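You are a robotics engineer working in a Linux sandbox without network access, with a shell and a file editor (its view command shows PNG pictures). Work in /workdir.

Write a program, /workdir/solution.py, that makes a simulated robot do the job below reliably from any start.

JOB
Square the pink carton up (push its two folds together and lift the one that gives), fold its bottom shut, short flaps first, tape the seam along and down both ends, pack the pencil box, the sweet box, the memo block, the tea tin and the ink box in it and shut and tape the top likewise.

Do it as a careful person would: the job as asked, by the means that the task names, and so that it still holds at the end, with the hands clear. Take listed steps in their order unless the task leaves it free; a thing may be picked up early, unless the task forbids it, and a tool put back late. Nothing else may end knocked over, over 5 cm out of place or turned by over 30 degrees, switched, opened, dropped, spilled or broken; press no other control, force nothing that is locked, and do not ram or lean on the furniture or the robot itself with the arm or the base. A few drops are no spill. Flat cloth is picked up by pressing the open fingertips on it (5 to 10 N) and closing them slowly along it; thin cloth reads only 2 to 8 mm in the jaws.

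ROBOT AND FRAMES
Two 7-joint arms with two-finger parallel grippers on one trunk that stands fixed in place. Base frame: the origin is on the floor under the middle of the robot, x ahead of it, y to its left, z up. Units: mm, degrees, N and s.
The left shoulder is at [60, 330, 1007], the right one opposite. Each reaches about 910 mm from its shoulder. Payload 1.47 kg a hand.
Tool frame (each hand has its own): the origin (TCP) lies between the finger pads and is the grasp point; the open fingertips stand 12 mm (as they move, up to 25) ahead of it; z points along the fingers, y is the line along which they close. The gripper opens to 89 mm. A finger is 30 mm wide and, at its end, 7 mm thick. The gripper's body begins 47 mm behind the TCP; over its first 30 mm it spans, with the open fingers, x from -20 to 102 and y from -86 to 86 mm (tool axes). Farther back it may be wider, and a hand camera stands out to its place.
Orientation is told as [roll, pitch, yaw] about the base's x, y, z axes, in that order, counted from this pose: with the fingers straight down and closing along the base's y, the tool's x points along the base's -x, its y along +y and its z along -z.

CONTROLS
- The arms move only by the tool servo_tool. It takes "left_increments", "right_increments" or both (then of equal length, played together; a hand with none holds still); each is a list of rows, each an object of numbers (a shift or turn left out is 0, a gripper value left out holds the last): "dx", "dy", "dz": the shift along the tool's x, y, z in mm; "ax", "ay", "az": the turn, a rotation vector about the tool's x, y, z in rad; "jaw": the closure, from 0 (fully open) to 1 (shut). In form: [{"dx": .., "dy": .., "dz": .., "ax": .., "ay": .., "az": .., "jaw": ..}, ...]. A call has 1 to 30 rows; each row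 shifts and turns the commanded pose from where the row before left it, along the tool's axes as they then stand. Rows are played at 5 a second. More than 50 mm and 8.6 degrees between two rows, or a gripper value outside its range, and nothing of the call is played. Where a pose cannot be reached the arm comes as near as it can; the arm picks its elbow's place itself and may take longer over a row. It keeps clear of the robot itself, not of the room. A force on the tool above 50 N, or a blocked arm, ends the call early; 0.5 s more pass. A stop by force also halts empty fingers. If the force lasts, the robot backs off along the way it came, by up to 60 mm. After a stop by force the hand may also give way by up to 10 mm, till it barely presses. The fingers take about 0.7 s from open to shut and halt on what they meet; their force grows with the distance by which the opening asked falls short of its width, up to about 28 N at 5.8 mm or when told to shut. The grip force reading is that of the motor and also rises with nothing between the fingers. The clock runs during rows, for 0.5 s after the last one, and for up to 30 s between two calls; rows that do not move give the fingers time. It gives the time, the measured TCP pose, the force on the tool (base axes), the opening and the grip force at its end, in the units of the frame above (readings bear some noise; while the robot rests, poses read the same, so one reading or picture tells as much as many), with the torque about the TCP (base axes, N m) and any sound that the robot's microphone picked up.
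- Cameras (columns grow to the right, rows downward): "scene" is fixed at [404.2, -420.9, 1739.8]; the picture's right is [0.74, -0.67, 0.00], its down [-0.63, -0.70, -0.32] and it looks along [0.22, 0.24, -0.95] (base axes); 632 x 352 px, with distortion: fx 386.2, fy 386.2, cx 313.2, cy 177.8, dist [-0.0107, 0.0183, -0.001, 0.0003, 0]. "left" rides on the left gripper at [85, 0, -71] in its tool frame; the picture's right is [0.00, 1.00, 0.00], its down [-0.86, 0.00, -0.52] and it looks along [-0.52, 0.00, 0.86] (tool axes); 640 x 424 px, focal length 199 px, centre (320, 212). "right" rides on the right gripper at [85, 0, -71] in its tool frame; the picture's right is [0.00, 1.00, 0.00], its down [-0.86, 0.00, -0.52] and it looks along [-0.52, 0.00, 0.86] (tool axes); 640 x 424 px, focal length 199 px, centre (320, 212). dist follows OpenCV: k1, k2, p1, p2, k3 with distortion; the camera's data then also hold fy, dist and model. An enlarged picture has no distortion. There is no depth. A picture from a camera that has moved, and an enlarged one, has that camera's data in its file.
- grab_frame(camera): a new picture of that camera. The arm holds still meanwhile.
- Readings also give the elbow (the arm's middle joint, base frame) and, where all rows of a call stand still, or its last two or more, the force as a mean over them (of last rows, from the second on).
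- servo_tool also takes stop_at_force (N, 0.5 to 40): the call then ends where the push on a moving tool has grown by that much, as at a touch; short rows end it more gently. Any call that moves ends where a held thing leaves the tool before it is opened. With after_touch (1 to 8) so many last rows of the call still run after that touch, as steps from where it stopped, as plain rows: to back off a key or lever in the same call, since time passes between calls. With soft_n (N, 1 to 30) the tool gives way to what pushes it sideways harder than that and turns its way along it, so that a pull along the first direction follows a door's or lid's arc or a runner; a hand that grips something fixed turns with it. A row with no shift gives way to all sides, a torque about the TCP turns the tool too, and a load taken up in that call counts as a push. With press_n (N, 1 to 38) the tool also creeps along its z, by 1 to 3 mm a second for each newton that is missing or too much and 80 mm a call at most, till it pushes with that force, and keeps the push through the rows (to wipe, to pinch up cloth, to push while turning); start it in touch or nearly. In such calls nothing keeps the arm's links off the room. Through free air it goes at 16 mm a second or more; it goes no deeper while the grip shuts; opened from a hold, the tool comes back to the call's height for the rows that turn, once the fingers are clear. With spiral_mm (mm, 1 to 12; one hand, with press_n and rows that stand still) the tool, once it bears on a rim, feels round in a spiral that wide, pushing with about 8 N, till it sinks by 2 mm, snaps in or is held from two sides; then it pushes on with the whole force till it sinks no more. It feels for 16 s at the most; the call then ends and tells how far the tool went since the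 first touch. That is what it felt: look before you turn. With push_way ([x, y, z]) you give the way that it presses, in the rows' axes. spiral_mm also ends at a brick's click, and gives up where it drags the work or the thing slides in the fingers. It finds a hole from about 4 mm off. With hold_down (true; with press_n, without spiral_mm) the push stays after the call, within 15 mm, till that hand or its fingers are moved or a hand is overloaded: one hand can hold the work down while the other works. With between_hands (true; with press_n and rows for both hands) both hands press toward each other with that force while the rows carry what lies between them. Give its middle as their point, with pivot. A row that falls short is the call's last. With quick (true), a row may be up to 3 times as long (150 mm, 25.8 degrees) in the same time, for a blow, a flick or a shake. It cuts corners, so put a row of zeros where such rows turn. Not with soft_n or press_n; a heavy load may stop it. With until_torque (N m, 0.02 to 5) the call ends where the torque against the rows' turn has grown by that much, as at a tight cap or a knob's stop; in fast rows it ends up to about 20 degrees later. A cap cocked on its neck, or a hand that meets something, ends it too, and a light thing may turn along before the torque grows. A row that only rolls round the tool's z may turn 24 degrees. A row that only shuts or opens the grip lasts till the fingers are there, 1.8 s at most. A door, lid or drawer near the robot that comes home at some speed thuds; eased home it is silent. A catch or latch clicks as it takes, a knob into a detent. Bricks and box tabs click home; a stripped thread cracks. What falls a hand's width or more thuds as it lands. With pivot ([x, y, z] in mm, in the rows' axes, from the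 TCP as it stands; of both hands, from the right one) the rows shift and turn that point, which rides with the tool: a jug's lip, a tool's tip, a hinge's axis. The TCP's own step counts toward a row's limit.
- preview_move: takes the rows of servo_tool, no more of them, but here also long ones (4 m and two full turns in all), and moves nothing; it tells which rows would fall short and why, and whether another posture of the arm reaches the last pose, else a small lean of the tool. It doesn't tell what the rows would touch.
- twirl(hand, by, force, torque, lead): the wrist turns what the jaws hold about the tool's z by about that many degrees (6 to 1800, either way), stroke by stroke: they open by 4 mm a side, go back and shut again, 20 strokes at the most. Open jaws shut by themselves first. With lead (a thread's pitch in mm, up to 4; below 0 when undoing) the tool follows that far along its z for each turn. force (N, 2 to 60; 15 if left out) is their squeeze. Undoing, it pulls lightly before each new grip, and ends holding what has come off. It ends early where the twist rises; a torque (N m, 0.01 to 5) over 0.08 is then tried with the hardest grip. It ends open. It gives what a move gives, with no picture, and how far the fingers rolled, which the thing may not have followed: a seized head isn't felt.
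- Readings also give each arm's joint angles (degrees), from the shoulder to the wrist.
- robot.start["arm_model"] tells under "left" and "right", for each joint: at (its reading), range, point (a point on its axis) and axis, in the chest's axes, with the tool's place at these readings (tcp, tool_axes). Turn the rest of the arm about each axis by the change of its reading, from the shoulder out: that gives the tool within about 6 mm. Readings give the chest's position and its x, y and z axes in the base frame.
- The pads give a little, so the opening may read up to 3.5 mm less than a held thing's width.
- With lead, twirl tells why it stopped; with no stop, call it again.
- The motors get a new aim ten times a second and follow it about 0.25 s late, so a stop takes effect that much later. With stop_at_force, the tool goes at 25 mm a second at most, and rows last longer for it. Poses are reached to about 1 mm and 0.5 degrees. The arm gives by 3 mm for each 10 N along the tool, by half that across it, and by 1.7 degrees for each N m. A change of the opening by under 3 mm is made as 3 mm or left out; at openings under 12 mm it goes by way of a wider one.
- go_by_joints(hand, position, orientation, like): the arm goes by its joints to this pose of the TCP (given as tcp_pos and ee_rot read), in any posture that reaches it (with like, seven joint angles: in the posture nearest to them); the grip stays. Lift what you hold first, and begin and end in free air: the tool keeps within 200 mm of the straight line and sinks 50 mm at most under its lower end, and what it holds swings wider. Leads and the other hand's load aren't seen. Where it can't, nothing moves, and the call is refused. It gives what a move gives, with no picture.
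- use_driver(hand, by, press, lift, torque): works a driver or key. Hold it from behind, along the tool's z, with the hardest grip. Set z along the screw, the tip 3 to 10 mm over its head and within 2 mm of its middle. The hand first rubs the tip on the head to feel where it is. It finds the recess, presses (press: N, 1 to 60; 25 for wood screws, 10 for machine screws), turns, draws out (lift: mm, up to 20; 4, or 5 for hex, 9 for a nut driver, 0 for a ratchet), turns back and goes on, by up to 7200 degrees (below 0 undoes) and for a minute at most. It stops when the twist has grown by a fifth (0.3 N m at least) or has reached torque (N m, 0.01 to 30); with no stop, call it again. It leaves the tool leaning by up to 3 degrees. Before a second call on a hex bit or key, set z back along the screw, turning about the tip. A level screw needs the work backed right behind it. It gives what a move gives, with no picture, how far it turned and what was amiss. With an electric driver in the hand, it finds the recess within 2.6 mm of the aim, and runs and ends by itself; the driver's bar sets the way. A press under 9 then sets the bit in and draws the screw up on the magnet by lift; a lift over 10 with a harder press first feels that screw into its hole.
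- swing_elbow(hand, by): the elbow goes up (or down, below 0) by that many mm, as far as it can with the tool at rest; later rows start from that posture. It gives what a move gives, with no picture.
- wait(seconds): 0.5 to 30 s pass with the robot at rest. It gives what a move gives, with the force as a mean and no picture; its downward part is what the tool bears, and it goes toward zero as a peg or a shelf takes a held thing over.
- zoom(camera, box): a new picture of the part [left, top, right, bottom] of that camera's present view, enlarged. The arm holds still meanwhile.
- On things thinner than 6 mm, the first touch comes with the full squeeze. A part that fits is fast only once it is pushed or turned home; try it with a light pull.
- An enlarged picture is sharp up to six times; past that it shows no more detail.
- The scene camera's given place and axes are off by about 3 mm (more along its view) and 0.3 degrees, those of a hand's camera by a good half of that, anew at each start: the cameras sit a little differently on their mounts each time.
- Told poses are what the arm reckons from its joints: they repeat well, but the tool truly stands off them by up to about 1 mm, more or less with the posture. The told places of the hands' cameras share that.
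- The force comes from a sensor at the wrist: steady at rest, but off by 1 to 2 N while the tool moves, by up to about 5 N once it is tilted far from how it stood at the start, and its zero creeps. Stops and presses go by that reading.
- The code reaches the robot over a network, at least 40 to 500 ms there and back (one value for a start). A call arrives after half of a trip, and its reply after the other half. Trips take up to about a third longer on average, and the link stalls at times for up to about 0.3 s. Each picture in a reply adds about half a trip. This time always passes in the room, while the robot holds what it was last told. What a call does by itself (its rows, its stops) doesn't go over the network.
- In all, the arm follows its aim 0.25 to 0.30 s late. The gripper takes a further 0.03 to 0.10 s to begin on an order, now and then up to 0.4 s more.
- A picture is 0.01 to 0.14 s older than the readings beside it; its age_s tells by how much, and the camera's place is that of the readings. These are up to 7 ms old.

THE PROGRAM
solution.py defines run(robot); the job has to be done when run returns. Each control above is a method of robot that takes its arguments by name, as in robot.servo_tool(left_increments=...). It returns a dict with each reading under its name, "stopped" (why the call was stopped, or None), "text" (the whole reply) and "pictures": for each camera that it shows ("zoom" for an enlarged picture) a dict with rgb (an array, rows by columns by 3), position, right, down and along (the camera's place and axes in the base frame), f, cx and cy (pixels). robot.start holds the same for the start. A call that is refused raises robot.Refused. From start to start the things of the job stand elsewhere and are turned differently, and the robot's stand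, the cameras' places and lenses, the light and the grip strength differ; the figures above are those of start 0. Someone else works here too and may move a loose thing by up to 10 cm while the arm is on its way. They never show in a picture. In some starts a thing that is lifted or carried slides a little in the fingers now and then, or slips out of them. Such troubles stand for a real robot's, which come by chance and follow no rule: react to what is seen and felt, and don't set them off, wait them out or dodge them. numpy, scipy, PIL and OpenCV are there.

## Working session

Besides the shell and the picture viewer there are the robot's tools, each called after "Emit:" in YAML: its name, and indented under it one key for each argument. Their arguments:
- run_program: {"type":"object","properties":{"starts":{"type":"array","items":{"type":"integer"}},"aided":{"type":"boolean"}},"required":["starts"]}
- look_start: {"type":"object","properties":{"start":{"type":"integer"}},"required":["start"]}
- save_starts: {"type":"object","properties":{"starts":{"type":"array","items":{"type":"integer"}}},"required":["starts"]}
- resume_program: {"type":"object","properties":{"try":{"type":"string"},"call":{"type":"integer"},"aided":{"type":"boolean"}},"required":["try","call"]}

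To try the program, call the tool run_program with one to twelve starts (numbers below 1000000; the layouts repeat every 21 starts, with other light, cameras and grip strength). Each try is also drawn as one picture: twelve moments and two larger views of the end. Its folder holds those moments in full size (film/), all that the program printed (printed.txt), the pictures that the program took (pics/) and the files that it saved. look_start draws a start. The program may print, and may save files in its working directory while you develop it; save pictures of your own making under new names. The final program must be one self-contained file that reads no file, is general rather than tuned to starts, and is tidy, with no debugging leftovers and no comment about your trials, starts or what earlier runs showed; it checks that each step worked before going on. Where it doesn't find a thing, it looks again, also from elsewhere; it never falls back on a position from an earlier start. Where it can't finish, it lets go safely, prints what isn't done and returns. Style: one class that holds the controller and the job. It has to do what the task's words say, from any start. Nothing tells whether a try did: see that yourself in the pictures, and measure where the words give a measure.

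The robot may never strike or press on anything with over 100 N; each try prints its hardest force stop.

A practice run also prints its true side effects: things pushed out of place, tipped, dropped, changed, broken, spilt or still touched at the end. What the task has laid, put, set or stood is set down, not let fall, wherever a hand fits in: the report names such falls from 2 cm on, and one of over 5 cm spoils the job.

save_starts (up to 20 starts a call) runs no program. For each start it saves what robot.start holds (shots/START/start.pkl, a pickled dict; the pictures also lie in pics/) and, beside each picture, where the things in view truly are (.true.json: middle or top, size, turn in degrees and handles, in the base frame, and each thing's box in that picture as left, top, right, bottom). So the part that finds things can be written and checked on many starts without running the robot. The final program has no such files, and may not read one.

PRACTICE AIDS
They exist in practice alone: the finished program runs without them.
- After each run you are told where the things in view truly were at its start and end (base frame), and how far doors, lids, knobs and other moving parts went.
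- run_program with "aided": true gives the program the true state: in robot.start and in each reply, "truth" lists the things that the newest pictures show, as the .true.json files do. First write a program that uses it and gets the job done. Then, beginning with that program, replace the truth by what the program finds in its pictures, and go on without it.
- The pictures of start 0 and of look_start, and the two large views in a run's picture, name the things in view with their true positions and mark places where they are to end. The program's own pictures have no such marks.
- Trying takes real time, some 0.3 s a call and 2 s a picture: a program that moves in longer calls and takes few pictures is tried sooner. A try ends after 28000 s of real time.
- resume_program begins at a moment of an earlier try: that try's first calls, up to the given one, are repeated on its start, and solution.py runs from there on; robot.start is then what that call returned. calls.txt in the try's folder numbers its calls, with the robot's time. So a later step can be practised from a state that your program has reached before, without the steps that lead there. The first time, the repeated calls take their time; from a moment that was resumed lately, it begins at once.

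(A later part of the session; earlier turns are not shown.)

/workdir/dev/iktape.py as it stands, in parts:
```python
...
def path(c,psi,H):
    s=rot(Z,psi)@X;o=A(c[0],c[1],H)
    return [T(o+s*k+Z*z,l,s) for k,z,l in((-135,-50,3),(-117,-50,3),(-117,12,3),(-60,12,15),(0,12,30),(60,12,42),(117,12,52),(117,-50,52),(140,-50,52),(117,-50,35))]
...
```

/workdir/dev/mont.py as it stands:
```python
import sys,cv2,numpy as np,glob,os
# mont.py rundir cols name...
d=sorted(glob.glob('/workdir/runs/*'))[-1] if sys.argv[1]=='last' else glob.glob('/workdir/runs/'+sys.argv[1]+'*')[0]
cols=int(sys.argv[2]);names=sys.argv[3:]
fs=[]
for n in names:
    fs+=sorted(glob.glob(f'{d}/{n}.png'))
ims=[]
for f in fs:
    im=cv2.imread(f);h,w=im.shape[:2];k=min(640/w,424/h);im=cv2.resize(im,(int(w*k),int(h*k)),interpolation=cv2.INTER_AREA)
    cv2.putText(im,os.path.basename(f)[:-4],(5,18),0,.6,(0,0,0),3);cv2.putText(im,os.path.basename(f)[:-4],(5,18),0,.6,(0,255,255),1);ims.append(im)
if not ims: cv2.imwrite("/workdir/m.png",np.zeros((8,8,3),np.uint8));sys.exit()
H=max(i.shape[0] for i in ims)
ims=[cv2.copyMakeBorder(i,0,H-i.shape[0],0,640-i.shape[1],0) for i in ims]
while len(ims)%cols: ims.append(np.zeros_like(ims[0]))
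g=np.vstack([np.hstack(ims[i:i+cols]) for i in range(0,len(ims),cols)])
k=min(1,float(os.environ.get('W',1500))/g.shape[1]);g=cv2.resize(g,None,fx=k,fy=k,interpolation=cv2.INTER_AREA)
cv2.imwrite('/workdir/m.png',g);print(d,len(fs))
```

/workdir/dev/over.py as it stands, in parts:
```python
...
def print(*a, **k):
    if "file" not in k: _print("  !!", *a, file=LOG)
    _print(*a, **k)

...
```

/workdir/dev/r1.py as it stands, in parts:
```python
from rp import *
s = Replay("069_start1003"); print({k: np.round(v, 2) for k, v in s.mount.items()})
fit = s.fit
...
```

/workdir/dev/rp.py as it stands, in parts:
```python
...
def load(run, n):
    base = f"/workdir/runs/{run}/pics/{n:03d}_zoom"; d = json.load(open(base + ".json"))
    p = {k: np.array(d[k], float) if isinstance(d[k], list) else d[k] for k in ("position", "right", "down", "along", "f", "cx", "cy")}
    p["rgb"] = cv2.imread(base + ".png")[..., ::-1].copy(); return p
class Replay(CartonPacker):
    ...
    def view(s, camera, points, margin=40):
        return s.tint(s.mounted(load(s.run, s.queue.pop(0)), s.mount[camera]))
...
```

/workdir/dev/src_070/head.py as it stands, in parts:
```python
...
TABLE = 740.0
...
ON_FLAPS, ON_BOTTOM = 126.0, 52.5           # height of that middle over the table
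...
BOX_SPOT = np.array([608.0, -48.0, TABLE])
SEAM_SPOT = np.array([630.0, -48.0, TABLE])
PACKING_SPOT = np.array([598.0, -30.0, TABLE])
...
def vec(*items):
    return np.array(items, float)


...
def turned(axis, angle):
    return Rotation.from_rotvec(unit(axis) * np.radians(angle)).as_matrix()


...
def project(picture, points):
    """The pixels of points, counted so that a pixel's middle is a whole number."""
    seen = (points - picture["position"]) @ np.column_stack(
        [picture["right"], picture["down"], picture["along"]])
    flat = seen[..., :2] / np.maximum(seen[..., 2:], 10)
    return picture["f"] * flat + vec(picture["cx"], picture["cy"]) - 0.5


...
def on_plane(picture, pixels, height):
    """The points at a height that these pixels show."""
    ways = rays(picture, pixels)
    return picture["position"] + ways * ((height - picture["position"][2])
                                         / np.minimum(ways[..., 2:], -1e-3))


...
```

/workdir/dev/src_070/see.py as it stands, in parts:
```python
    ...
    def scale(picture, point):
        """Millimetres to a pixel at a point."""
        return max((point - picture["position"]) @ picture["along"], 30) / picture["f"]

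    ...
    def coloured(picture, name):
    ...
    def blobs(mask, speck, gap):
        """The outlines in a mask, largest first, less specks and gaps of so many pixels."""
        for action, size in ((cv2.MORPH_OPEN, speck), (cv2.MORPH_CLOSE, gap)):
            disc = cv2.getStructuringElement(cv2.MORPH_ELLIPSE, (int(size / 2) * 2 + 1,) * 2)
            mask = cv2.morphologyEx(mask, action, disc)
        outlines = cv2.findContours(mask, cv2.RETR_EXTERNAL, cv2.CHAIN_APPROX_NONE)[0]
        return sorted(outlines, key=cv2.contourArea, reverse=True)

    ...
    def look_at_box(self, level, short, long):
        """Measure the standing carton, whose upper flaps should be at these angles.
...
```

View /workdir/m.png

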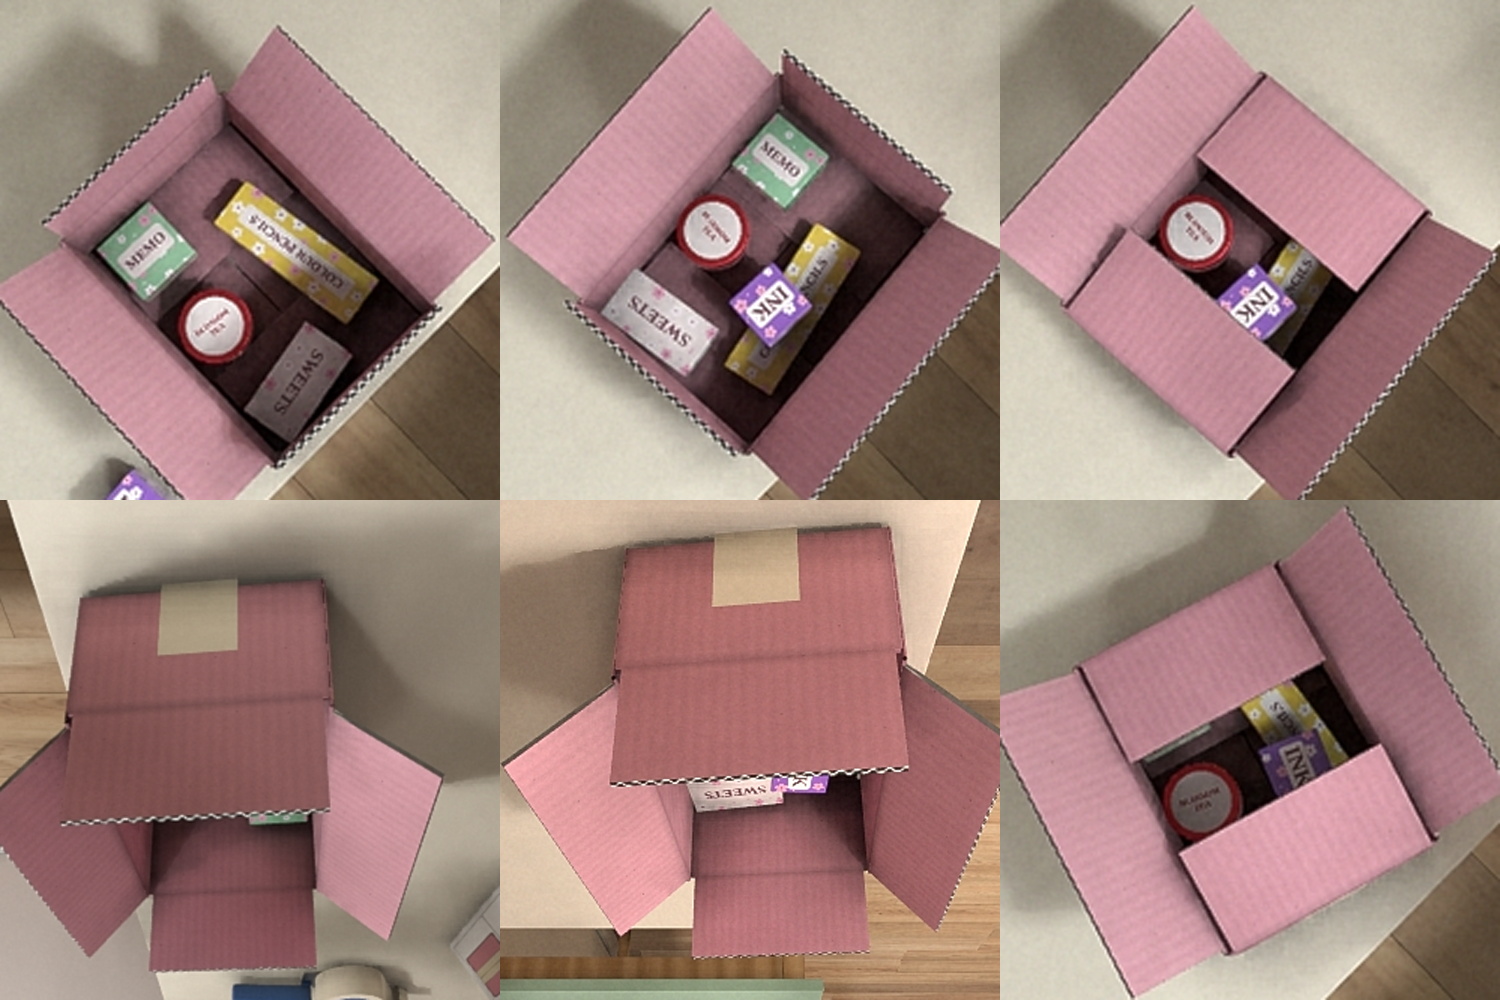

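```bash
cd /workdir && sed -n 1,20p src/see.py && sed -n 217,392p src/see.py && grep -n "def confirm_carton" -A14 src/*.py && grep -n "def close_in" -A14 src/*.py
```

```text
    # ------------------------------------------------------------------ seeing

    def view(self, camera, points, margin=40):
        """An enlarged picture of the part of a camera's view in which these points lie."""
        lens = dict(self.robot.start["pictures"][camera])
        if camera in SIDE:
            (was, before), (position, axes) = self.start_pose[camera], self.pose(camera)
            turn = axes @ before.T
            lens.update({key: turn @ lens[key] for key in ("right", "down", "along")},
                        position=position + turn @ (lens["position"] - was))
        around = np.reshape(points, (-1, 1, 3)) + oblong(2 * margin, 2 * margin)
        pixels = project(lens, around.reshape(-1, 3))
        size = vec(*lens["rgb"].shape[1::-1])
        low = np.clip(pixels.min(axis=0), 0, size - 60)
        high = np.clip(pixels.max(axis=0), low + 50, size - 1)
        box = [int(value) for value in (*low, *high)]
        picture = self.robot.zoom(camera=camera, box=box)["pictures"]["zoom"]
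        return self.tint(self.mounted(picture, self.mount[camera]))

    @staticmethod
    def good_panels(self, name, size):
        round_ = name == "tea tin" and size[0] == size[1]
        return solid(circle(size[0] / 2) if round_ else oblong(*size[:2]), size[2])

    def good_outlines(self, picture, name):
        """The convex outlines in a picture that have a good's colour and about its size."""
        mask = self.coloured(picture, name)
        if name == "sweet box":
            # White also shows on the labels of the others.
            others = [outline for other in GOODS if other != name
                      for outline in self.good_outlines(picture, other)]
            mask &= self.distances(self.filled(picture, others)) > 2
        rows, columns = mask.shape
        pixel = self.scale(picture, picture["floor"][rows // 2, columns // 2])
        length, width, _ = GOODS[name]
        detail = np.abs(picture["light"] - cv2.GaussianBlur(picture["light"], (0, 0), 2.5))
        patches = []
        for outline in self.blobs(mask, (3 if name == "sweet box" else 2) / pixel, 5 / pixel)[:25]:
            hull = cv2.convexHull(outline)[:, 0]
            points = on_plane(picture, hull, TABLE + 15)
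            middle = (points.min(axis=0) + points.max(axis=0)) / 2
            if 470 < middle[0] < 1000 and -500 < middle[1] < self.table_edge + 15:
                patches.append((cv2.contourArea(np.float32(points[:, :2])), middle, hull))
        patches.sort(key=lambda patch: -patch[0])
        outlines = []
        while patches:
            # A label may cut the colour into pieces.
            area, middle, _ = patches[0]
            near = [patch[0] >= 0.1 * area and np.linalg.norm(patch[1] - middle) < 0.8 * length
                    for patch in patches]
            hull = cv2.convexHull(np.vstack([patch[2] for patch in compress(patches, near)]))[:, 0]
            patches = [patch for patch, taken in zip(patches, near) if not taken]
            area = cv2.contourArea(np.float32(on_plane(picture, hull, TABLE + 15)[:, :2]))
            whole = (hull > 0).all() and (hull < (columns - 1, rows - 1)).all()
            if whole and 0.45 < area / (length * width) < 4.5:
                # A bleached patch without print is only sunlight on the table.
                depth = self.distances(self.filled(picture, [hull]))
                core = depth < 0.4 * depth.min()
                if np.median(picture["rgb"][core, 0]) < 248 or np.percentile(detail[core], 90) > 0.02:
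                    outlines.append(hull)
        return outlines

    def find_good(self, picture, name, rough=False):
        """Fit a good, lying on its base or on its side, in a picture; True if it is there.

        A `rough` picture only overrules what is known if the good has clearly moved.
        """
        length, width, height = GOODS[name]
        best = 0.6, None, None
        for outline in self.good_outlines(picture, name)[:4]:
            if self.on_carton(picture, outline):
                continue
            sights = [(picture, self.filled(picture, [outline]), 1.0)]
            (x, y), sides, yaw = cv2.minAreaRect(
                np.float32(on_plane(picture, outline, TABLE + height / 2)[:, :2]))
            yaw += 90 * (sides[0] < sides[1])
            turns = (0, 30, 60) if length == width and name != "tea tin" else (0,)
            # An unlikely place or side has to fit all the better.
            astray = 0.3 * (np.linalg.norm(self.goods[name][0] - (x, y, TABLE)) > 140
                            if name in self.goods else x > 915)
            options = [((length, width, height), turn, astray) for turn in turns]
            options += [((length, height, width), turn, astray + 0.15 + 0.1 * rough) for turn in (0, 90)]
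            for size, turn, doubt in options:
                if best[0] > 1 - doubt:
                    break
                panels = self.good_panels(name, size)
                values, agree = self.fit(sights, lambda values: placed(panels, *values),
                                         (x, y, yaw + turn), 100)
                if agree - doubt > best[0]:
                    best = agree - doubt, values, size
        _, values, size = best
        if size is None:
            return False
        centre = vec(*values[:2], TABLE)
        if not (rough and name in self.goods and np.linalg.norm(centre - self.goods[name][0]) < 12):
            self.goods[name], self.size[name] = (centre, values[2]), size
        return True

    def box_tops(self, picture, size):
        """Where a picture shows four straight edges round a patterned top of this size.

        Gives (score, place on the table, yaw) for each such spot.
        """
        middle = on_plane(picture, vec(*picture["light"].shape[::-1]) / 2, TABLE + size[2])
        cell = max(1.0, self.scale(picture, middle))
        span = cell * np.arange(-150, 151)
        light = cv2.GaussianBlur(np.log(picture["rgb"].astype(np.float32) + 25), (0, 0), 0.7)

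        def blur(field, down, across):
            return cv2.GaussianBlur(field, (0, 0), sigmaX=across / cell, sigmaY=down / cell)

        for yaw in range(0, 90, 3):
            grid = middle + span[:, None, None] * heading(yaw) + span[:, None] * heading(yaw + 90)
            plan = cv2.remap(light, np.float32(project(picture, grid)), None, cv2.INTER_LINEAR,
                             borderMode=cv2.BORDER_REPLICATE)
            # The difference of two blurs keeps sharp edges and drops the soft ones of shadows.
            bands = [np.subtract(*(blur(plan, *np.roll((width * cell, 4.5), axis)) for width in (1, 2.5)))
                     for axis in (0, 1)]
            edges = [np.linalg.norm(np.gradient(bands[axis], axis=axis), axis=2) for axis in (0, 1)]
            busy = blur(sum(edges), 8, 8)
            edges = [edge / (edge + 0.005 + busy / 4) for edge in edges]
            for turn, sides in ((0, size[:2]), (90, size[1::-1])):
                counts = np.round(vec(*sides) / cell).astype(int)
                runs = [np.roll(uniform_filter1d(edges[axis], counts[1 - axis], 1 - axis), shift, axis)
                        for axis in (0, 1) for shift in counts[axis] // 2 - np.array([0, counts[axis]])]
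                score = (0.7 * np.mean(runs, axis=0) + 0.3 * np.min(runs, axis=0)) * busy / (busy + 0.01)
                peaks = (score > 0.4) & (score == cv2.dilate(score, np.ones((15, 15))))
                yield from ((value, point - size[2] * Z, yaw + turn)
                            for value, point in zip(score[peaks], grid[peaks]))

    def examine(self, pictures, name, least=0.55):
        """Find a good in close views; a pale box by its edges first, as light may take its colour."""
        known = self.goods.get(name, (np.inf,))[0]
        best = least, None, None
        for picture, size in product(pictures, {GOODS[name], self.size[name]} if name in PALE_GOODS else ()):
            for score, centre, yaw in self.box_tops(picture, size):
                score += 0.1 * (np.linalg.norm(centre - known) < 25)
                if (score > best[0] and 490 < centre[0] < 950 and centre[1] < self.table_edge
                        and self.gap(centre[None], name) > 8):
                    best = score, (centre, yaw), size
        if best[1] is None:
            return any(self.find_good(picture, name) for picture in pictures)
        self.goods[name], self.size[name] = best[1:]
        return True

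    def sight_good(self, name, camera="left"):
        return self.examine([self.view(camera, self.goods[name][0], 130)], name)

    def look_down(self, point, height=300):
        """The left camera's picture of the table round a point."""
        way = unit((point - self.shoulder("left")) * (1, 1, 0))
        pose = point + height * Z - 130 * way, leaning(way, 35, way)
        self.prepare("left", [pose])
        self.move(left=pose + (OPEN,), step=45)
        return self.view("left", point, 260)

    def survey_goods(self):
        """Find the goods that are not packed yet, from above and, if need be, from close by."""
        self.go_to_rest()
        picture = self.view("scene", GOODS_AREA)
        missing = [name for name in GOODS
                   if name not in self.packed and not self.find_good(picture, name, rough=True)]
        for name in GOODS:
            # With a part of its colour gone, a good looks as narrow as one that lies on its side.
            if name not in self.packed + missing and self.size[name] != GOODS[name]:
                self.sight_good(name, "scene")
        spots = [self.goods[name][0] for name in missing if name in self.goods]
        for spot in spots + [vec(x, y, TABLE) for x, y in ((660, 140), (640, 330), (690, -40))]:
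            if missing:
                picture = self.look_down(np.minimum(spot, (720, np.inf, np.inf)))
                missing = [name for name in missing if not self.find_good(picture, name)]
        for name in missing:
            if self.fell_into_carton(name):
                self.packed.append(name)
                continue
            self.go_to_rest()
            tiles = [self.view("scene", vec(x, y, TABLE), 130)
                     for x in (580, 710, 840) for y in np.arange(self.table_edge - 80, -100, -130)]
            self.require(self.examine(tiles, name, 0.47), f"the {name} was not found")

    def fell_into_carton(self, name):
        """Whether a good that was last known to be over the carton is seen in it."""
        if self.is_flat() or np.linalg.norm(self.goods[name][0] - self.centre) > 170:
            return False
        picture = self.look_down(self.centre, 340)
        return any(self.on_carton(picture, outline) for outline in self.good_outlines(picture, name))

    def is_flat(self):
        return self.angle < 18

    def on_carton(self, picture, outline):
        """Whether an outline lies within that of the opened carton."""
        column, row = outline.mean(axis=0).astype(int)
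        return not self.is_flat() and self.filled(picture, project(picture, self.shape))[row, column]

    @staticmethod
src/job.py:204:    def confirm_carton(self):
src/job.py-205-        """A last glance from above; fresh measurements overrule it if it objects time and again."""
src/job.py-206-        self.require(self.attempt > 3 or self.still_there(), "the carton is not where it was seen")
src/job.py-207-
src/job.py-208-    def close_in(self, **ways):
src/job.py-209-        """Go the last stretch to the carton by feel, and make sure that nobody has moved it."""
src/job.py-210-        touched = self.move(**ways, step=15, touch=8)
src/job.py-211-        self.require(not touched, "a hand met the carton too early")
src/job.py-212-        self.confirm_carton()
src/job.py-213-
src/job.py-214-    def bring_flat_carton(self):
src/job.py-215-        """Slide the flat carton to the working place."""
src/job.py-216-        def fingers(point, yaw):
src/job.py-217-            return tip_at(point + 105 * heading(yaw) + 9 * Z, tool_axes(-Z, heading(yaw + 90)),
src/job.py-218-                          opening=OPEN)
src/job.py:208:    def close_in(self, **ways):
src/job.py-209-        """Go the last stretch to the carton by feel, and make sure that nobody has moved it."""
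src/job.py-210-        touched = self.move(**ways, step=15, touch=8)
src/job.py-211-        self.require(not touched, "a hand met the carton too early")
src/job.py-212-        self.confirm_carton()
src/job.py-213-
src/job.py-214-    def bring_flat_carton(self):
src/job.py-215-        """Slide the flat carton to the working place."""
src/job.py-216-        def fingers(point, yaw):
src/job.py-217-            return tip_at(point + 105 * heading(yaw) + 9 * Z, tool_axes(-Z, heading(yaw + 90)),
src/job.py-218-                          opening=OPEN)
src/job.py-219-
src/job.py-220-        for _ in range(6):
src/job.py-221-            self.go_to_rest()
src/job.py-222-            self.find_flat()
```

```bash
cd /workdir/dev && cat > r2.py <<'E'
from rp import *
s = Replay("070_start1019"); s.attempt=0
def ink(n):
    s.queue=[n]; p=s.view("scene",None)
    o=s.blobs(s.coloured(p,"ink box"),2,4)[0]
    pts=on_plane(p,o[:,0],TABLE+69.5); c=np.array(cv2.minAreaRect(np.float32(pts[:,:2]))[0]); return vec(*c,TABLE)
for n,c,y,sh,lo in ((523,PACKING_SPOT,0,0,-48),(542,PACKING_SPOT+(30,-40,0),0,0,-48),(555,PACKING_SPOT,0,0,-48),(595,BOX_SPOT,-90,0,-48),(606,BOX_SPOT,-90,90,-48),(620,SEAM_SPOT,-15,90,-48),(638,SEAM_SPOT,-15,90,0)):
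    s.centre,s.yaw=c,y; s.queue=[n,n+1,n+2]*4
    a=s.look_at_box(ON_BOTTOM,sh,lo); print(n,s.centre.round(),round(s.yaw,1),a.round())
    if n==555: print('  ink 586',((ink(586)-s.centre)@turned(Z,s.yaw)).round())
    if n in(595,606): print('  ink',((ink(n)-s.centre)@turned(Z,s.yaw)).round())
E
python3 r2.py
```

```text
523 [597. -26. 740.] -2.6 [  0. -40.   1. -46.]
542 [606. -76. 740.] -2.1 [  0. -40.   1. -38.]
555 [600. -30. 740.] -0.6 [  1. -40.   0. -43.]
  ink 586 [ -4. -45.   0.]
595 [595. -66. 740.] -84.7 [ -2. -47.  -0. -39.]
  ink [-18. -24.   0.]
606 [596. -69. 740.] -84.5 [ 90. -46.  90. -40.]
  ink [-15. -23.   0.]
620 [626. -49. 740.] -15.9 [ 90. -46.  90. -39.]
638 [639. -37. 740.] -17.8 [90. -8. 90. -9.]
```

```bash
cd /workdir/dev && cat > r3.py <<'E'
# after the swing before the top's short flaps: carton pose and where the ink is
from rp import *
import glob,os
rows=[]
for d in sorted(glob.glob('/workdir/runs/069_start*')+glob.glob('/workdir/runs/070_start*')):
    run=os.path.basename(d)
    if run=='069_start1003': continue
    s=Replay(run); s.attempt=0
    J={n:json.load(open(f'{d}/pics/{n:03d}_zoom.json')) for n in s.numbers}
    tri=[n for n in s.numbers if n+1 in J and n+2 in J and J[n]['position'][2]>1500 and J[n+1]['position'][2]<1400 and J[n+2]['position'][2]<1400]
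    n=tri[-4] if run!='070_start1019' else 595
    s.centre,s.yaw=BOX_SPOT,-90; s.queue=[n,n+1,n+2]*4
    try: a=s.look_at_box(ON_BOTTOM,0,-48)
    except Exception as e: print(run,n,e); continue
    s.queue=[n]; p=s.view("scene",None); o=s.blobs(s.coloured(p,"ink box"),2,4)
    k=None
    if o:
        pts=on_plane(p,o[0][:,0],TABLE+69.5); c=np.array(cv2.minAreaRect(np.float32(pts[:,:2]))[0]); k=((vec(*c,TABLE)-s.centre)@turned(Z,s.yaw)).round()[:2]
    print(run,n,s.centre.round()[:2],round(s.yaw,1),a.round(),k)
    c=project(p,s.centre+90*Z).astype(int); im=cv2.copyMakeBorder(p['rgb'][...,::-1],200,200,200,200,0); r=int(150/s.scale(p,s.centre+90*Z))
    t=cv2.resize(im[c[1]+200-r:c[1]+200+r,c[0]+200-r:c[0]+200+r],(250,250)); cv2.putText(t,run[-4:],(3,14),0,.5,(0,0,255),2); rows.append(t)
while len(rows)%6: rows.append(rows[0]*0)
cv2.imwrite('/workdir/m.png',np.vstack([np.hstack(rows[i:i+6]) for i in range(0,len(rows),6)]))
E
time python3 r3.py
```

```text
069_start1000 538 [610. -47.] -88.4 [ 59. -43.  66. -42.] [  1. -45.]
069_start1001 504 [606. -46.] -89.4 [ -2. -42.  -1. -43.] [  4. -45.]
069_start1002 591 [610. -46.] -89.2 [ 66. -38.  59. -41.] [ -2. -42.]
069_start1004 531 [605. -50.] -88.7 [ -1. -41.  -2. -39.] [ -4. -48.]
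069_start1005 525 [610. -47.] -89.7 [ 58. -43.  59. -38.] [-10. -47.]
069_start1006 511 [607. -49.] -88.2 [ 60. -42.  58. -43.] [ -0. -47.]
069_start1007 549 [611. -49.] -89.4 [ 59. -43.  66. -43.] [-13. -45.]
069_start1008 535 [611. -49.] -88.8 [ 66. -42.  58. -38.] [ -1. -39.]
069_start1009 560 [608. -58.] -88.5 [ 66. -44.  66. -44.] [ -7. -47.]
069_start1010 491 [607. -49.] -89.0 [ 60. -42.  58. -43.] [  4. -43.]
069_start1011 518 [608. -50.] -89.2 [ 58. -40.  58. -38.] [ -6. -45.]
070_start1003 574 [608. -49.] -88.1 [ 58. -43.  66. -39.] [-14. -32.]
070_start1012 518 [609. -50.] -88.3 [ 66. -41.  58. -43.] [ -3. -44.]
070_start1013 561 the carton is not seen as it should be
070_start1014 548 [611. -51.] -88.8 [ 59. -43.  60. -43.] [-10. -39.]
070_start1015 492 [609. -49.] -89.1 [ 59. -42.  59. -42.] [  2. -44.]
070_start1016 580 [608. -51.] -88.4 [ 66. -41.  66. -43.] [ -1. -32.]Traceback (most recent call last):
  File "/workdir/dev/r3.py", line 11, in <module>
    n=tri[-4] if run!='070_start1019' else 595
      ~~~^^^^
IndexError: list index out of range

real	0m21.938s
user	0m25.768s
sys	0m1.476s
```

View /workdir/m.png

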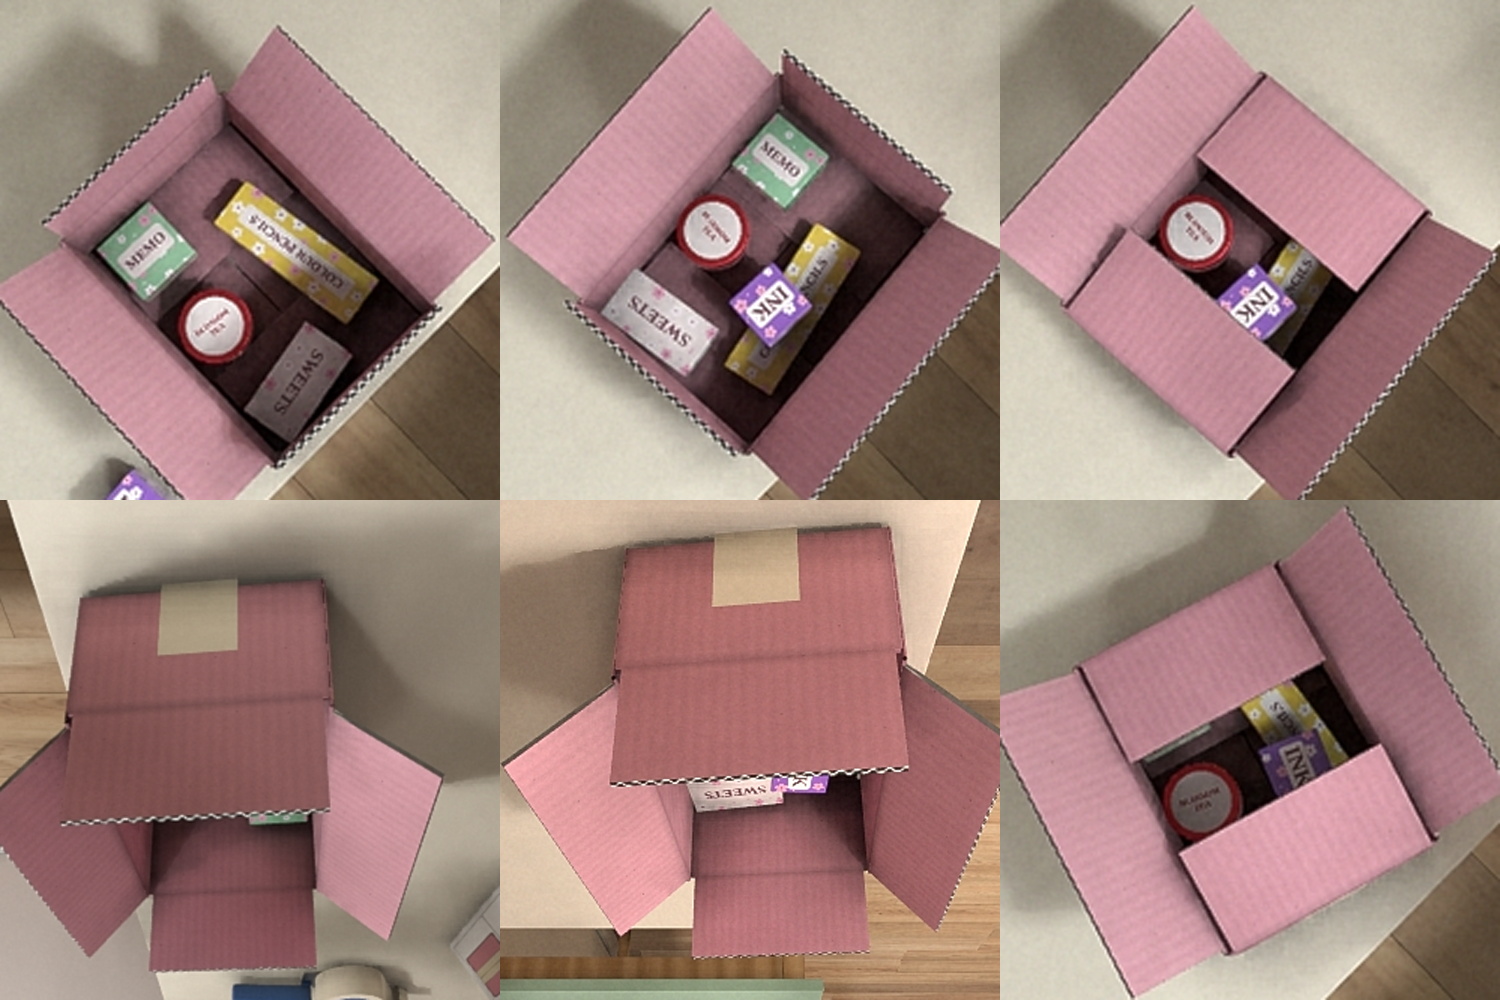

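```bash
cd /workdir && python3 - <<'E'
import json,glob,os
for run,lo,hi in (('070_start1019',567,622),('070_start1015',452,506)):
    d='runs/'+run
    calls=[l.split() for l in open(d+'/calls.txt') if l[0].isdigit()]
    zs=sorted(int(os.path.basename(f).split('_')[0]) for f in glob.glob(d+'/pics/*_zoom.png'))
    zc=[i for i,c in enumerate(calls) if c[3]=='zoom']
    m=dict(zip(zc,zs)); out=[]
    i0=[i for i in m if m[i]>=lo][0]; i1=[i for i in m if m[i]<=hi][-1]
    for i in range(i0,i1+1): out.append(f"[{m[i]}]" if i in m else f"{calls[i][3][:2]}{float(calls[i][1])-float(calls[i-1][1]):.1f}")
    print(run,len(zs),len(zc),calls[i0][0],' '.join(out))
E
grep -n "def move" -A62 src/ctl.py; grep -n "def prepare" -A32 src/ctl.py
```

```text
070_start1019 159 159 510 [567] se2.9 [569] se1.7 se3.4 se1.8 se3.9 [574] se1.4 se6.3 se1.1 se4.7 se0.9 go2.6 se1.2 go3.8 se3.4 se3.1 [586] se2.3 se5.3 se1.3 se1.7 se1.1 se2.5 go3.7 se3.0 [595] [596] [597] se2.9 se3.7 [600] se6.0 wa7.7 se2.7 se1.8 [606] [607] [608] go2.2 se2.2 go1.9 se2.7 se3.5 [614] se1.4 se5.4 se1.3 se1.7 se4.2 [620] [621] [622]
070_start1015 124 124 403 [456] se2.0 se2.6 se2.0 se4.2 [461] se1.6 se6.2 se1.3 se4.8 se1.2 go2.0 se1.2 go4.5 se3.5 se3.2 [473] se1.8 se5.4 se1.4 se1.8 se1.1 se3.5 go4.4 se3.0 [482] [483] [484] se3.0 se4.0 [487] se6.2 wa7.8 se2.8 se1.8 [492] [493] [494] go3.1 se3.1 go2.8 se3.5 se3.3 [501]
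122:    def move(self, left=None, right=None, step=35.0, turn=7.0, touch=None, slack=25.0):
123-        """Play the hands' waypoints together; True if the force `touch` ended it early."""
124-        ways = {hand: way if isinstance(way, list) else [way]
125-                for hand, way in (("left", left), ("right", right)) if way is not None}
126-        rows = {hand: [] for hand in ways}
127-        last = {hand: self.aim[hand] for hand in ways}
128-        for index in range(max(map(len, ways.values()))):
129-            goals = {hand: way[min(index, len(way) - 1)] for hand, way in ways.items()}
130-            count = max(steps(last[hand], goal, step, turn) for hand, goal in goals.items())
131-            for hand, goal in goals.items():
132-                rows[hand] += [between(last[hand], goal, k / count) + tuple(goal[2:])
133-                               for k in range(1, count + 1)]
134-                last[hand] = goal[:2]
135-        while any(rows.values()):
136-            wanted = dict(self.aim)
137-            stop = self.play({hand: rows[hand][:30] for hand in rows}, touch, slack)
138-            if not stop:
139-                rows = {hand: rows[hand][30:] for hand in rows}
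140-            elif "held thing" not in stop:
141-                self.require(touch, "the hand met something on its way")
142-                return True
143-            else:
144-                # Empty fingers that spring back from a push also raise this stop.
145-                self.require(not any(self.lost(hand) for hand in SIDE), "a held thing slipped out")
146-                found = re.search(r"row (\d+)", stop)
147-                done = int(found.group(1)) - 1 if found else 0
148-                rest = {hand: rows[hand][done:] if hand in rows else [wanted[hand]]
149-                        for hand in SIDE}
150-                return self.move(step=min(1.5 * step, 45), turn=8, touch=touch, slack=slack, **rest)
151-        return False
152-
153-    def play(self, poses, touch, slack):
154-        """One servo call through these poses; returns why it was stopped, if it was."""
155-        arguments = {"stop_at_force": touch} if touch else {}
156-        for hand, way in poses.items():
157-            position, axes = self.aim[hand]
158-            rows = []
159-            for goal in way:
160-                shift = axes.T @ (goal[0] - position)
161-                twist = Rotation.from_matrix(axes.T @ goal[1]).as_rotvec()
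162-                row = dict(zip(("dx", "dy", "dz", "ax", "ay", "az"), map(float, [*shift, *twist])))
163-                if len(goal) > 2:
164-                    row["jaw"] = float(np.clip(1 - goal[2] / OPEN, 0, 1))
165-                rows.append(row)
166-                position, axes = goal[:2]
167-            arguments[hand + "_increments"] = rows
168-            self.aim[hand] = position, axes
169-        self.state = self.robot.servo_tool(**arguments)
170-        stop = self.state["stopped"]
171-        for hand in SIDE:
172-            if stop or f"{hand} hand out of reach" in self.state["text"]:
173-                short = np.linalg.norm(self.aim[hand][0] - self.pose(hand)[0])
174-                self.aim[hand] = self.pose(hand)
175-                self.require(stop or short < slack, f"the {hand} hand cannot reach its aim")
176-        return stop
177-
178-    def settle(self, hand):
179-        """In free air the hand is where it is aimed: drop what stops have added up."""
180-        self.aim[hand] = self.pose(hand)
181-
182-    def jaws(self, hand, opening):
183-        row = {"jaw": float(np.clip(1 - opening / OPEN, 0, 1))}
184-        self.state = self.robot.servo_tool(**{hand + "_increments": [row]})
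204:    def prepare(self, hand, path, plain=False):
205-        """Make sure that the arm can follow a path, changing its posture aside if need be."""
206-        joints = vec(*self.state[hand + "_joint angles"])
207-        direct = self.ease(hand, joints, [self.aim[hand]] + path)
208-        if direct > 50:
209-            return
210-        aside = self.rest_pose(hand, path[0][1])
211-        ease, joints = self.best_posture(hand, [aside] + path, wide=not plain)
212-        if plain and ease < 0:
213-            ease, joints = self.best_posture(hand, [aside] + path)
214-        self.require(max(ease, direct) > -100, f"the {hand} arm cannot follow the way")
215-        if ease > direct + 8:
216-            self.rise(hand)
217-            self.move(**{hand: (aside[0], self.aim[hand][1])}, step=45, slack=200)
218-            self.jump(hand, aside, joints)
219-
220-    def rise(self, hand):
221-        """Lift a hand over all that stands on the table, drawing it in if the arm is stretched."""
222-        position, axes = self.aim[hand]
223-        if position[2] < TABLE + 240:
224-            out = (position - self.shoulder(hand)) * (1, 1, 0)
225-            high = vec(*position[:2], TABLE + 250) - unit(out) * max(0, np.linalg.norm(out) - 640)
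226-            self.move(**{hand: (high, axes)}, step=45, slack=80)
227-
228-    def go_to_rest(self, hands=SIDE):
229-        for hand in hands:
230-            pose = self.rest_pose(hand)
231-            if steps(self.pose(hand), pose, 10, 5) > 1:
232-                self.rise(hand)
233-                self.jump(hand, pose, self.best_posture(hand, [pose], wide=False)[1])
234-
```

```bash
cd /workdir && cat > dev/tl.py <<'E'
# tl.py RUN lo hi: calls between two pictures
import json,glob,os,sys
d='/workdir/runs/'+sys.argv[1]; lo,hi=int(sys.argv[2]),int(sys.argv[3])
calls=[l.split() for l in open(d+'/calls.txt') if l[0].isdigit()]
zs=sorted(int(os.path.basename(f).split('_')[0]) for f in glob.glob(d+'/pics/*_zoom.png'))
m=dict(zip([i for i,c in enumerate(calls) if c[3]=='zoom'],zs)); out=[]
i0=[i for i in m if m[i]>=lo][0]; i1=[i for i in m if m[i]<=hi][-1]
for i in range(i0,i1+1): out.append(f"[{m[i]}@{calls[i][0]}]" if i in m else f"{calls[i][3][:2]}{float(calls[i][1])-float(calls[i-1][1]):.1f}")
print(' '.join(out))
E
cat runs/070_start1016/printed.txt; python3 dev/tl.py 070_start1016 330 560; cat runs/070_start1018/printed.txt;  python3 dev/tl.py 070_start1018 290 470
```

```text
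Attempt 1 to pack the tea tin failed: something is in the way
Attempt 2 to pack the tea tin failed: something is in the way
[331@284] [332@285] [333@286] se2.6 go5.6 se2.4 go4.7 se3.7 se4.2 [340@293] se2.3 se6.8 se0.9 se1.7 se2.3 se5.4 [348@300] [349@301] [350@302] se3.4 se2.6 [353@305] se3.9 wa6.7 se2.9 se2.3 [358@310] [359@311] [360@312] go2.5 se4.4 [364@315] se2.3 se2.6 se1.8 se4.3 [369@320] se1.5 se6.7 se1.4 se1.1 se4.6 se3.8 se3.2 [378@328] se1.5 se2.1 se1.9 se5.1 se2.6 se1.0 se2.5 se1.3 se1.8 se3.5 [389@339] [390@340] [391@341] go2.3 se3.7 [394@344] se2.5 se2.5 se1.6 se5.3 [400@349] se1.5 se6.8 se1.3 se1.2 se4.3 se3.9 se3.1 [408@357] se1.5 se2.5 se2.0 se5.1 se2.1 se1.7 se2.5 se1.3 se1.9 se6.1 [420@368] [421@369] [422@370] go2.9 se6.2 [425@373] se2.2 se2.5 se1.9 se3.6 [430@378] se1.5 se6.7 se1.4 se1.2 se4.3 se3.9 se3.1 [439@386] se1.6 se2.6 se1.9 se4.9 se2.5 se4.7 se2.4 se1.3 se1.7 se1.3 se2.9 go3.9 se4.3 [453@400] [454@401] [455@402] go2.3 se2.4 go4.5 se2.8 [461@407] se2.4 se2.6 se1.8 se3.7 [466@412] se1.4 se6.0 se1.0 se2.9 se2.5 se0.9 se1.4 se1.3 se2.8 se5.5 se3.4 se1.1 se1.5 se2.1 go3.2 go2.8 se3.0 [485@430] [486@431] [487@432] go2.2 go2.6 [490@435] se4.8 [492@437] se4.0 [494@439] se1.8 se2.6 se1.8 se3.5 [499@444] se1.5 se5.9 se0.9 se3.0 se3.3 se0.9 se1.3 se1.4 se2.7 se6.1 se3.4 se1.4 se1.5 se1.3 go2.6 go3.0 se2.9 [518@462] [519@463] [520@464] go2.3 go2.6 [523@467] se4.8 [525@469] se4.4 [527@471] se1.9 se2.5 se2.1 se3.5 [532@476] se1.5 se6.1 se2.1 se6.0 se1.1 se4.3 se1.8 se2.4 go4.4 se3.3 [544@487] se2.5 se2.5 se1.9 se3.9 [549@492]
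Attempt 1 to move the goods aside failed: the tea tin was missed
Attempt 1 to bend the long top flaps out failed: a long flap stands up
Attempt 2 to bend the long top flaps out failed: a long flap stands up
Attempt 3 to bend the long top flaps out failed: a long flap stands up
Attempt 4 to bend the long top flaps out failed: a long flap stands up
Attempt 5 to bend the long top flaps out failed: a long flap stands up
Attempt 6 to bend the long top flaps out failed: a long flap stands up
Attempt 1 to push the sweet box aside failed: the flap was missed
Attempt 2 to push the sweet box aside failed: the flap was missed
Attempt 1 to push the memo block aside failed: the flap was missed
Attempt 2 to push the memo block aside failed: the flap was missed
[315@271] se6.4 se2.2 se1.2 se2.0 se2.3 go4.4 se0.8 go3.2 se2.8 [326@281] [327@282] [328@283] [329@284] se3.3 [331@286] se1.7 se2.6 go3.2 se2.2 [337@291] se3.0 go5.4 se3.3 go5.7 se4.6 se4.1 [344@298] se2.1 se6.6 se0.8 se1.4 se2.8 se5.2 [352@305] [353@306] [354@307] se2.4 go5.3 se2.1 go4.6 se3.4 se4.3 [362@314] se2.1 se6.6 se0.8 se1.5 se2.9 se5.4 [369@321] [370@322] [371@323] se3.3 se2.4 [374@326] se3.7 wa6.5 se3.0 se1.5 [380@331] [381@332] [382@333] se1.1 se1.2 se1.2 se1.6 se0.8 se1.2 se1.2 se1.0 go2.1 go2.1 se3.0 [394@345] [395@346] [396@347] se2.5 se2.4 [400@350] se3.7 wa6.5 se3.2 se1.4 [405@355] [406@356] [407@357] se1.1 se1.2 se1.2 se1.6 se0.8 se1.2 se1.2 se1.0 go2.7 go1.7 se2.9 [419@369] [420@370] [421@371] go2.9 se3.4 se3.0 [426@375] se1.4 se3.1 se1.0 se1.6 se4.0 [432@381] [433@382] [434@383] se2.5 se2.4 [437@386] se3.7 wa6.6 se2.9 se2.2 [442@391] [443@392] [444@393] se1.2 se1.3 se1.4 se1.4 se0.8 se1.2 se1.2 se1.0 go1.9 go1.9 se2.8 [457@405] [458@406] [459@407] se3.3 se2.4 [462@410] se3.7 wa6.5 se2.8 se2.2 [467@415] [468@416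] [469@417]
```

```bash
cd /workdir && python3 dev/mont.py 070_start1016 3 pics/389_zoom pics/400_zoom pics/408_zoom pics/420_zoom pics/439_zoom pics/453_zoom && cp m.png m1.png; python3 dev/mont.py 070_start1018 3 pics/369_zoom pics/370_zoom pics/371_zoom pics/380_zoom pics/381_zoom pics/382_zoom pics/405_zoom pics/406_zoom pics/407_zoom
```

```text
/workdir/runs/070_start1016 6
/workdir/runs/070_start1018 9
```

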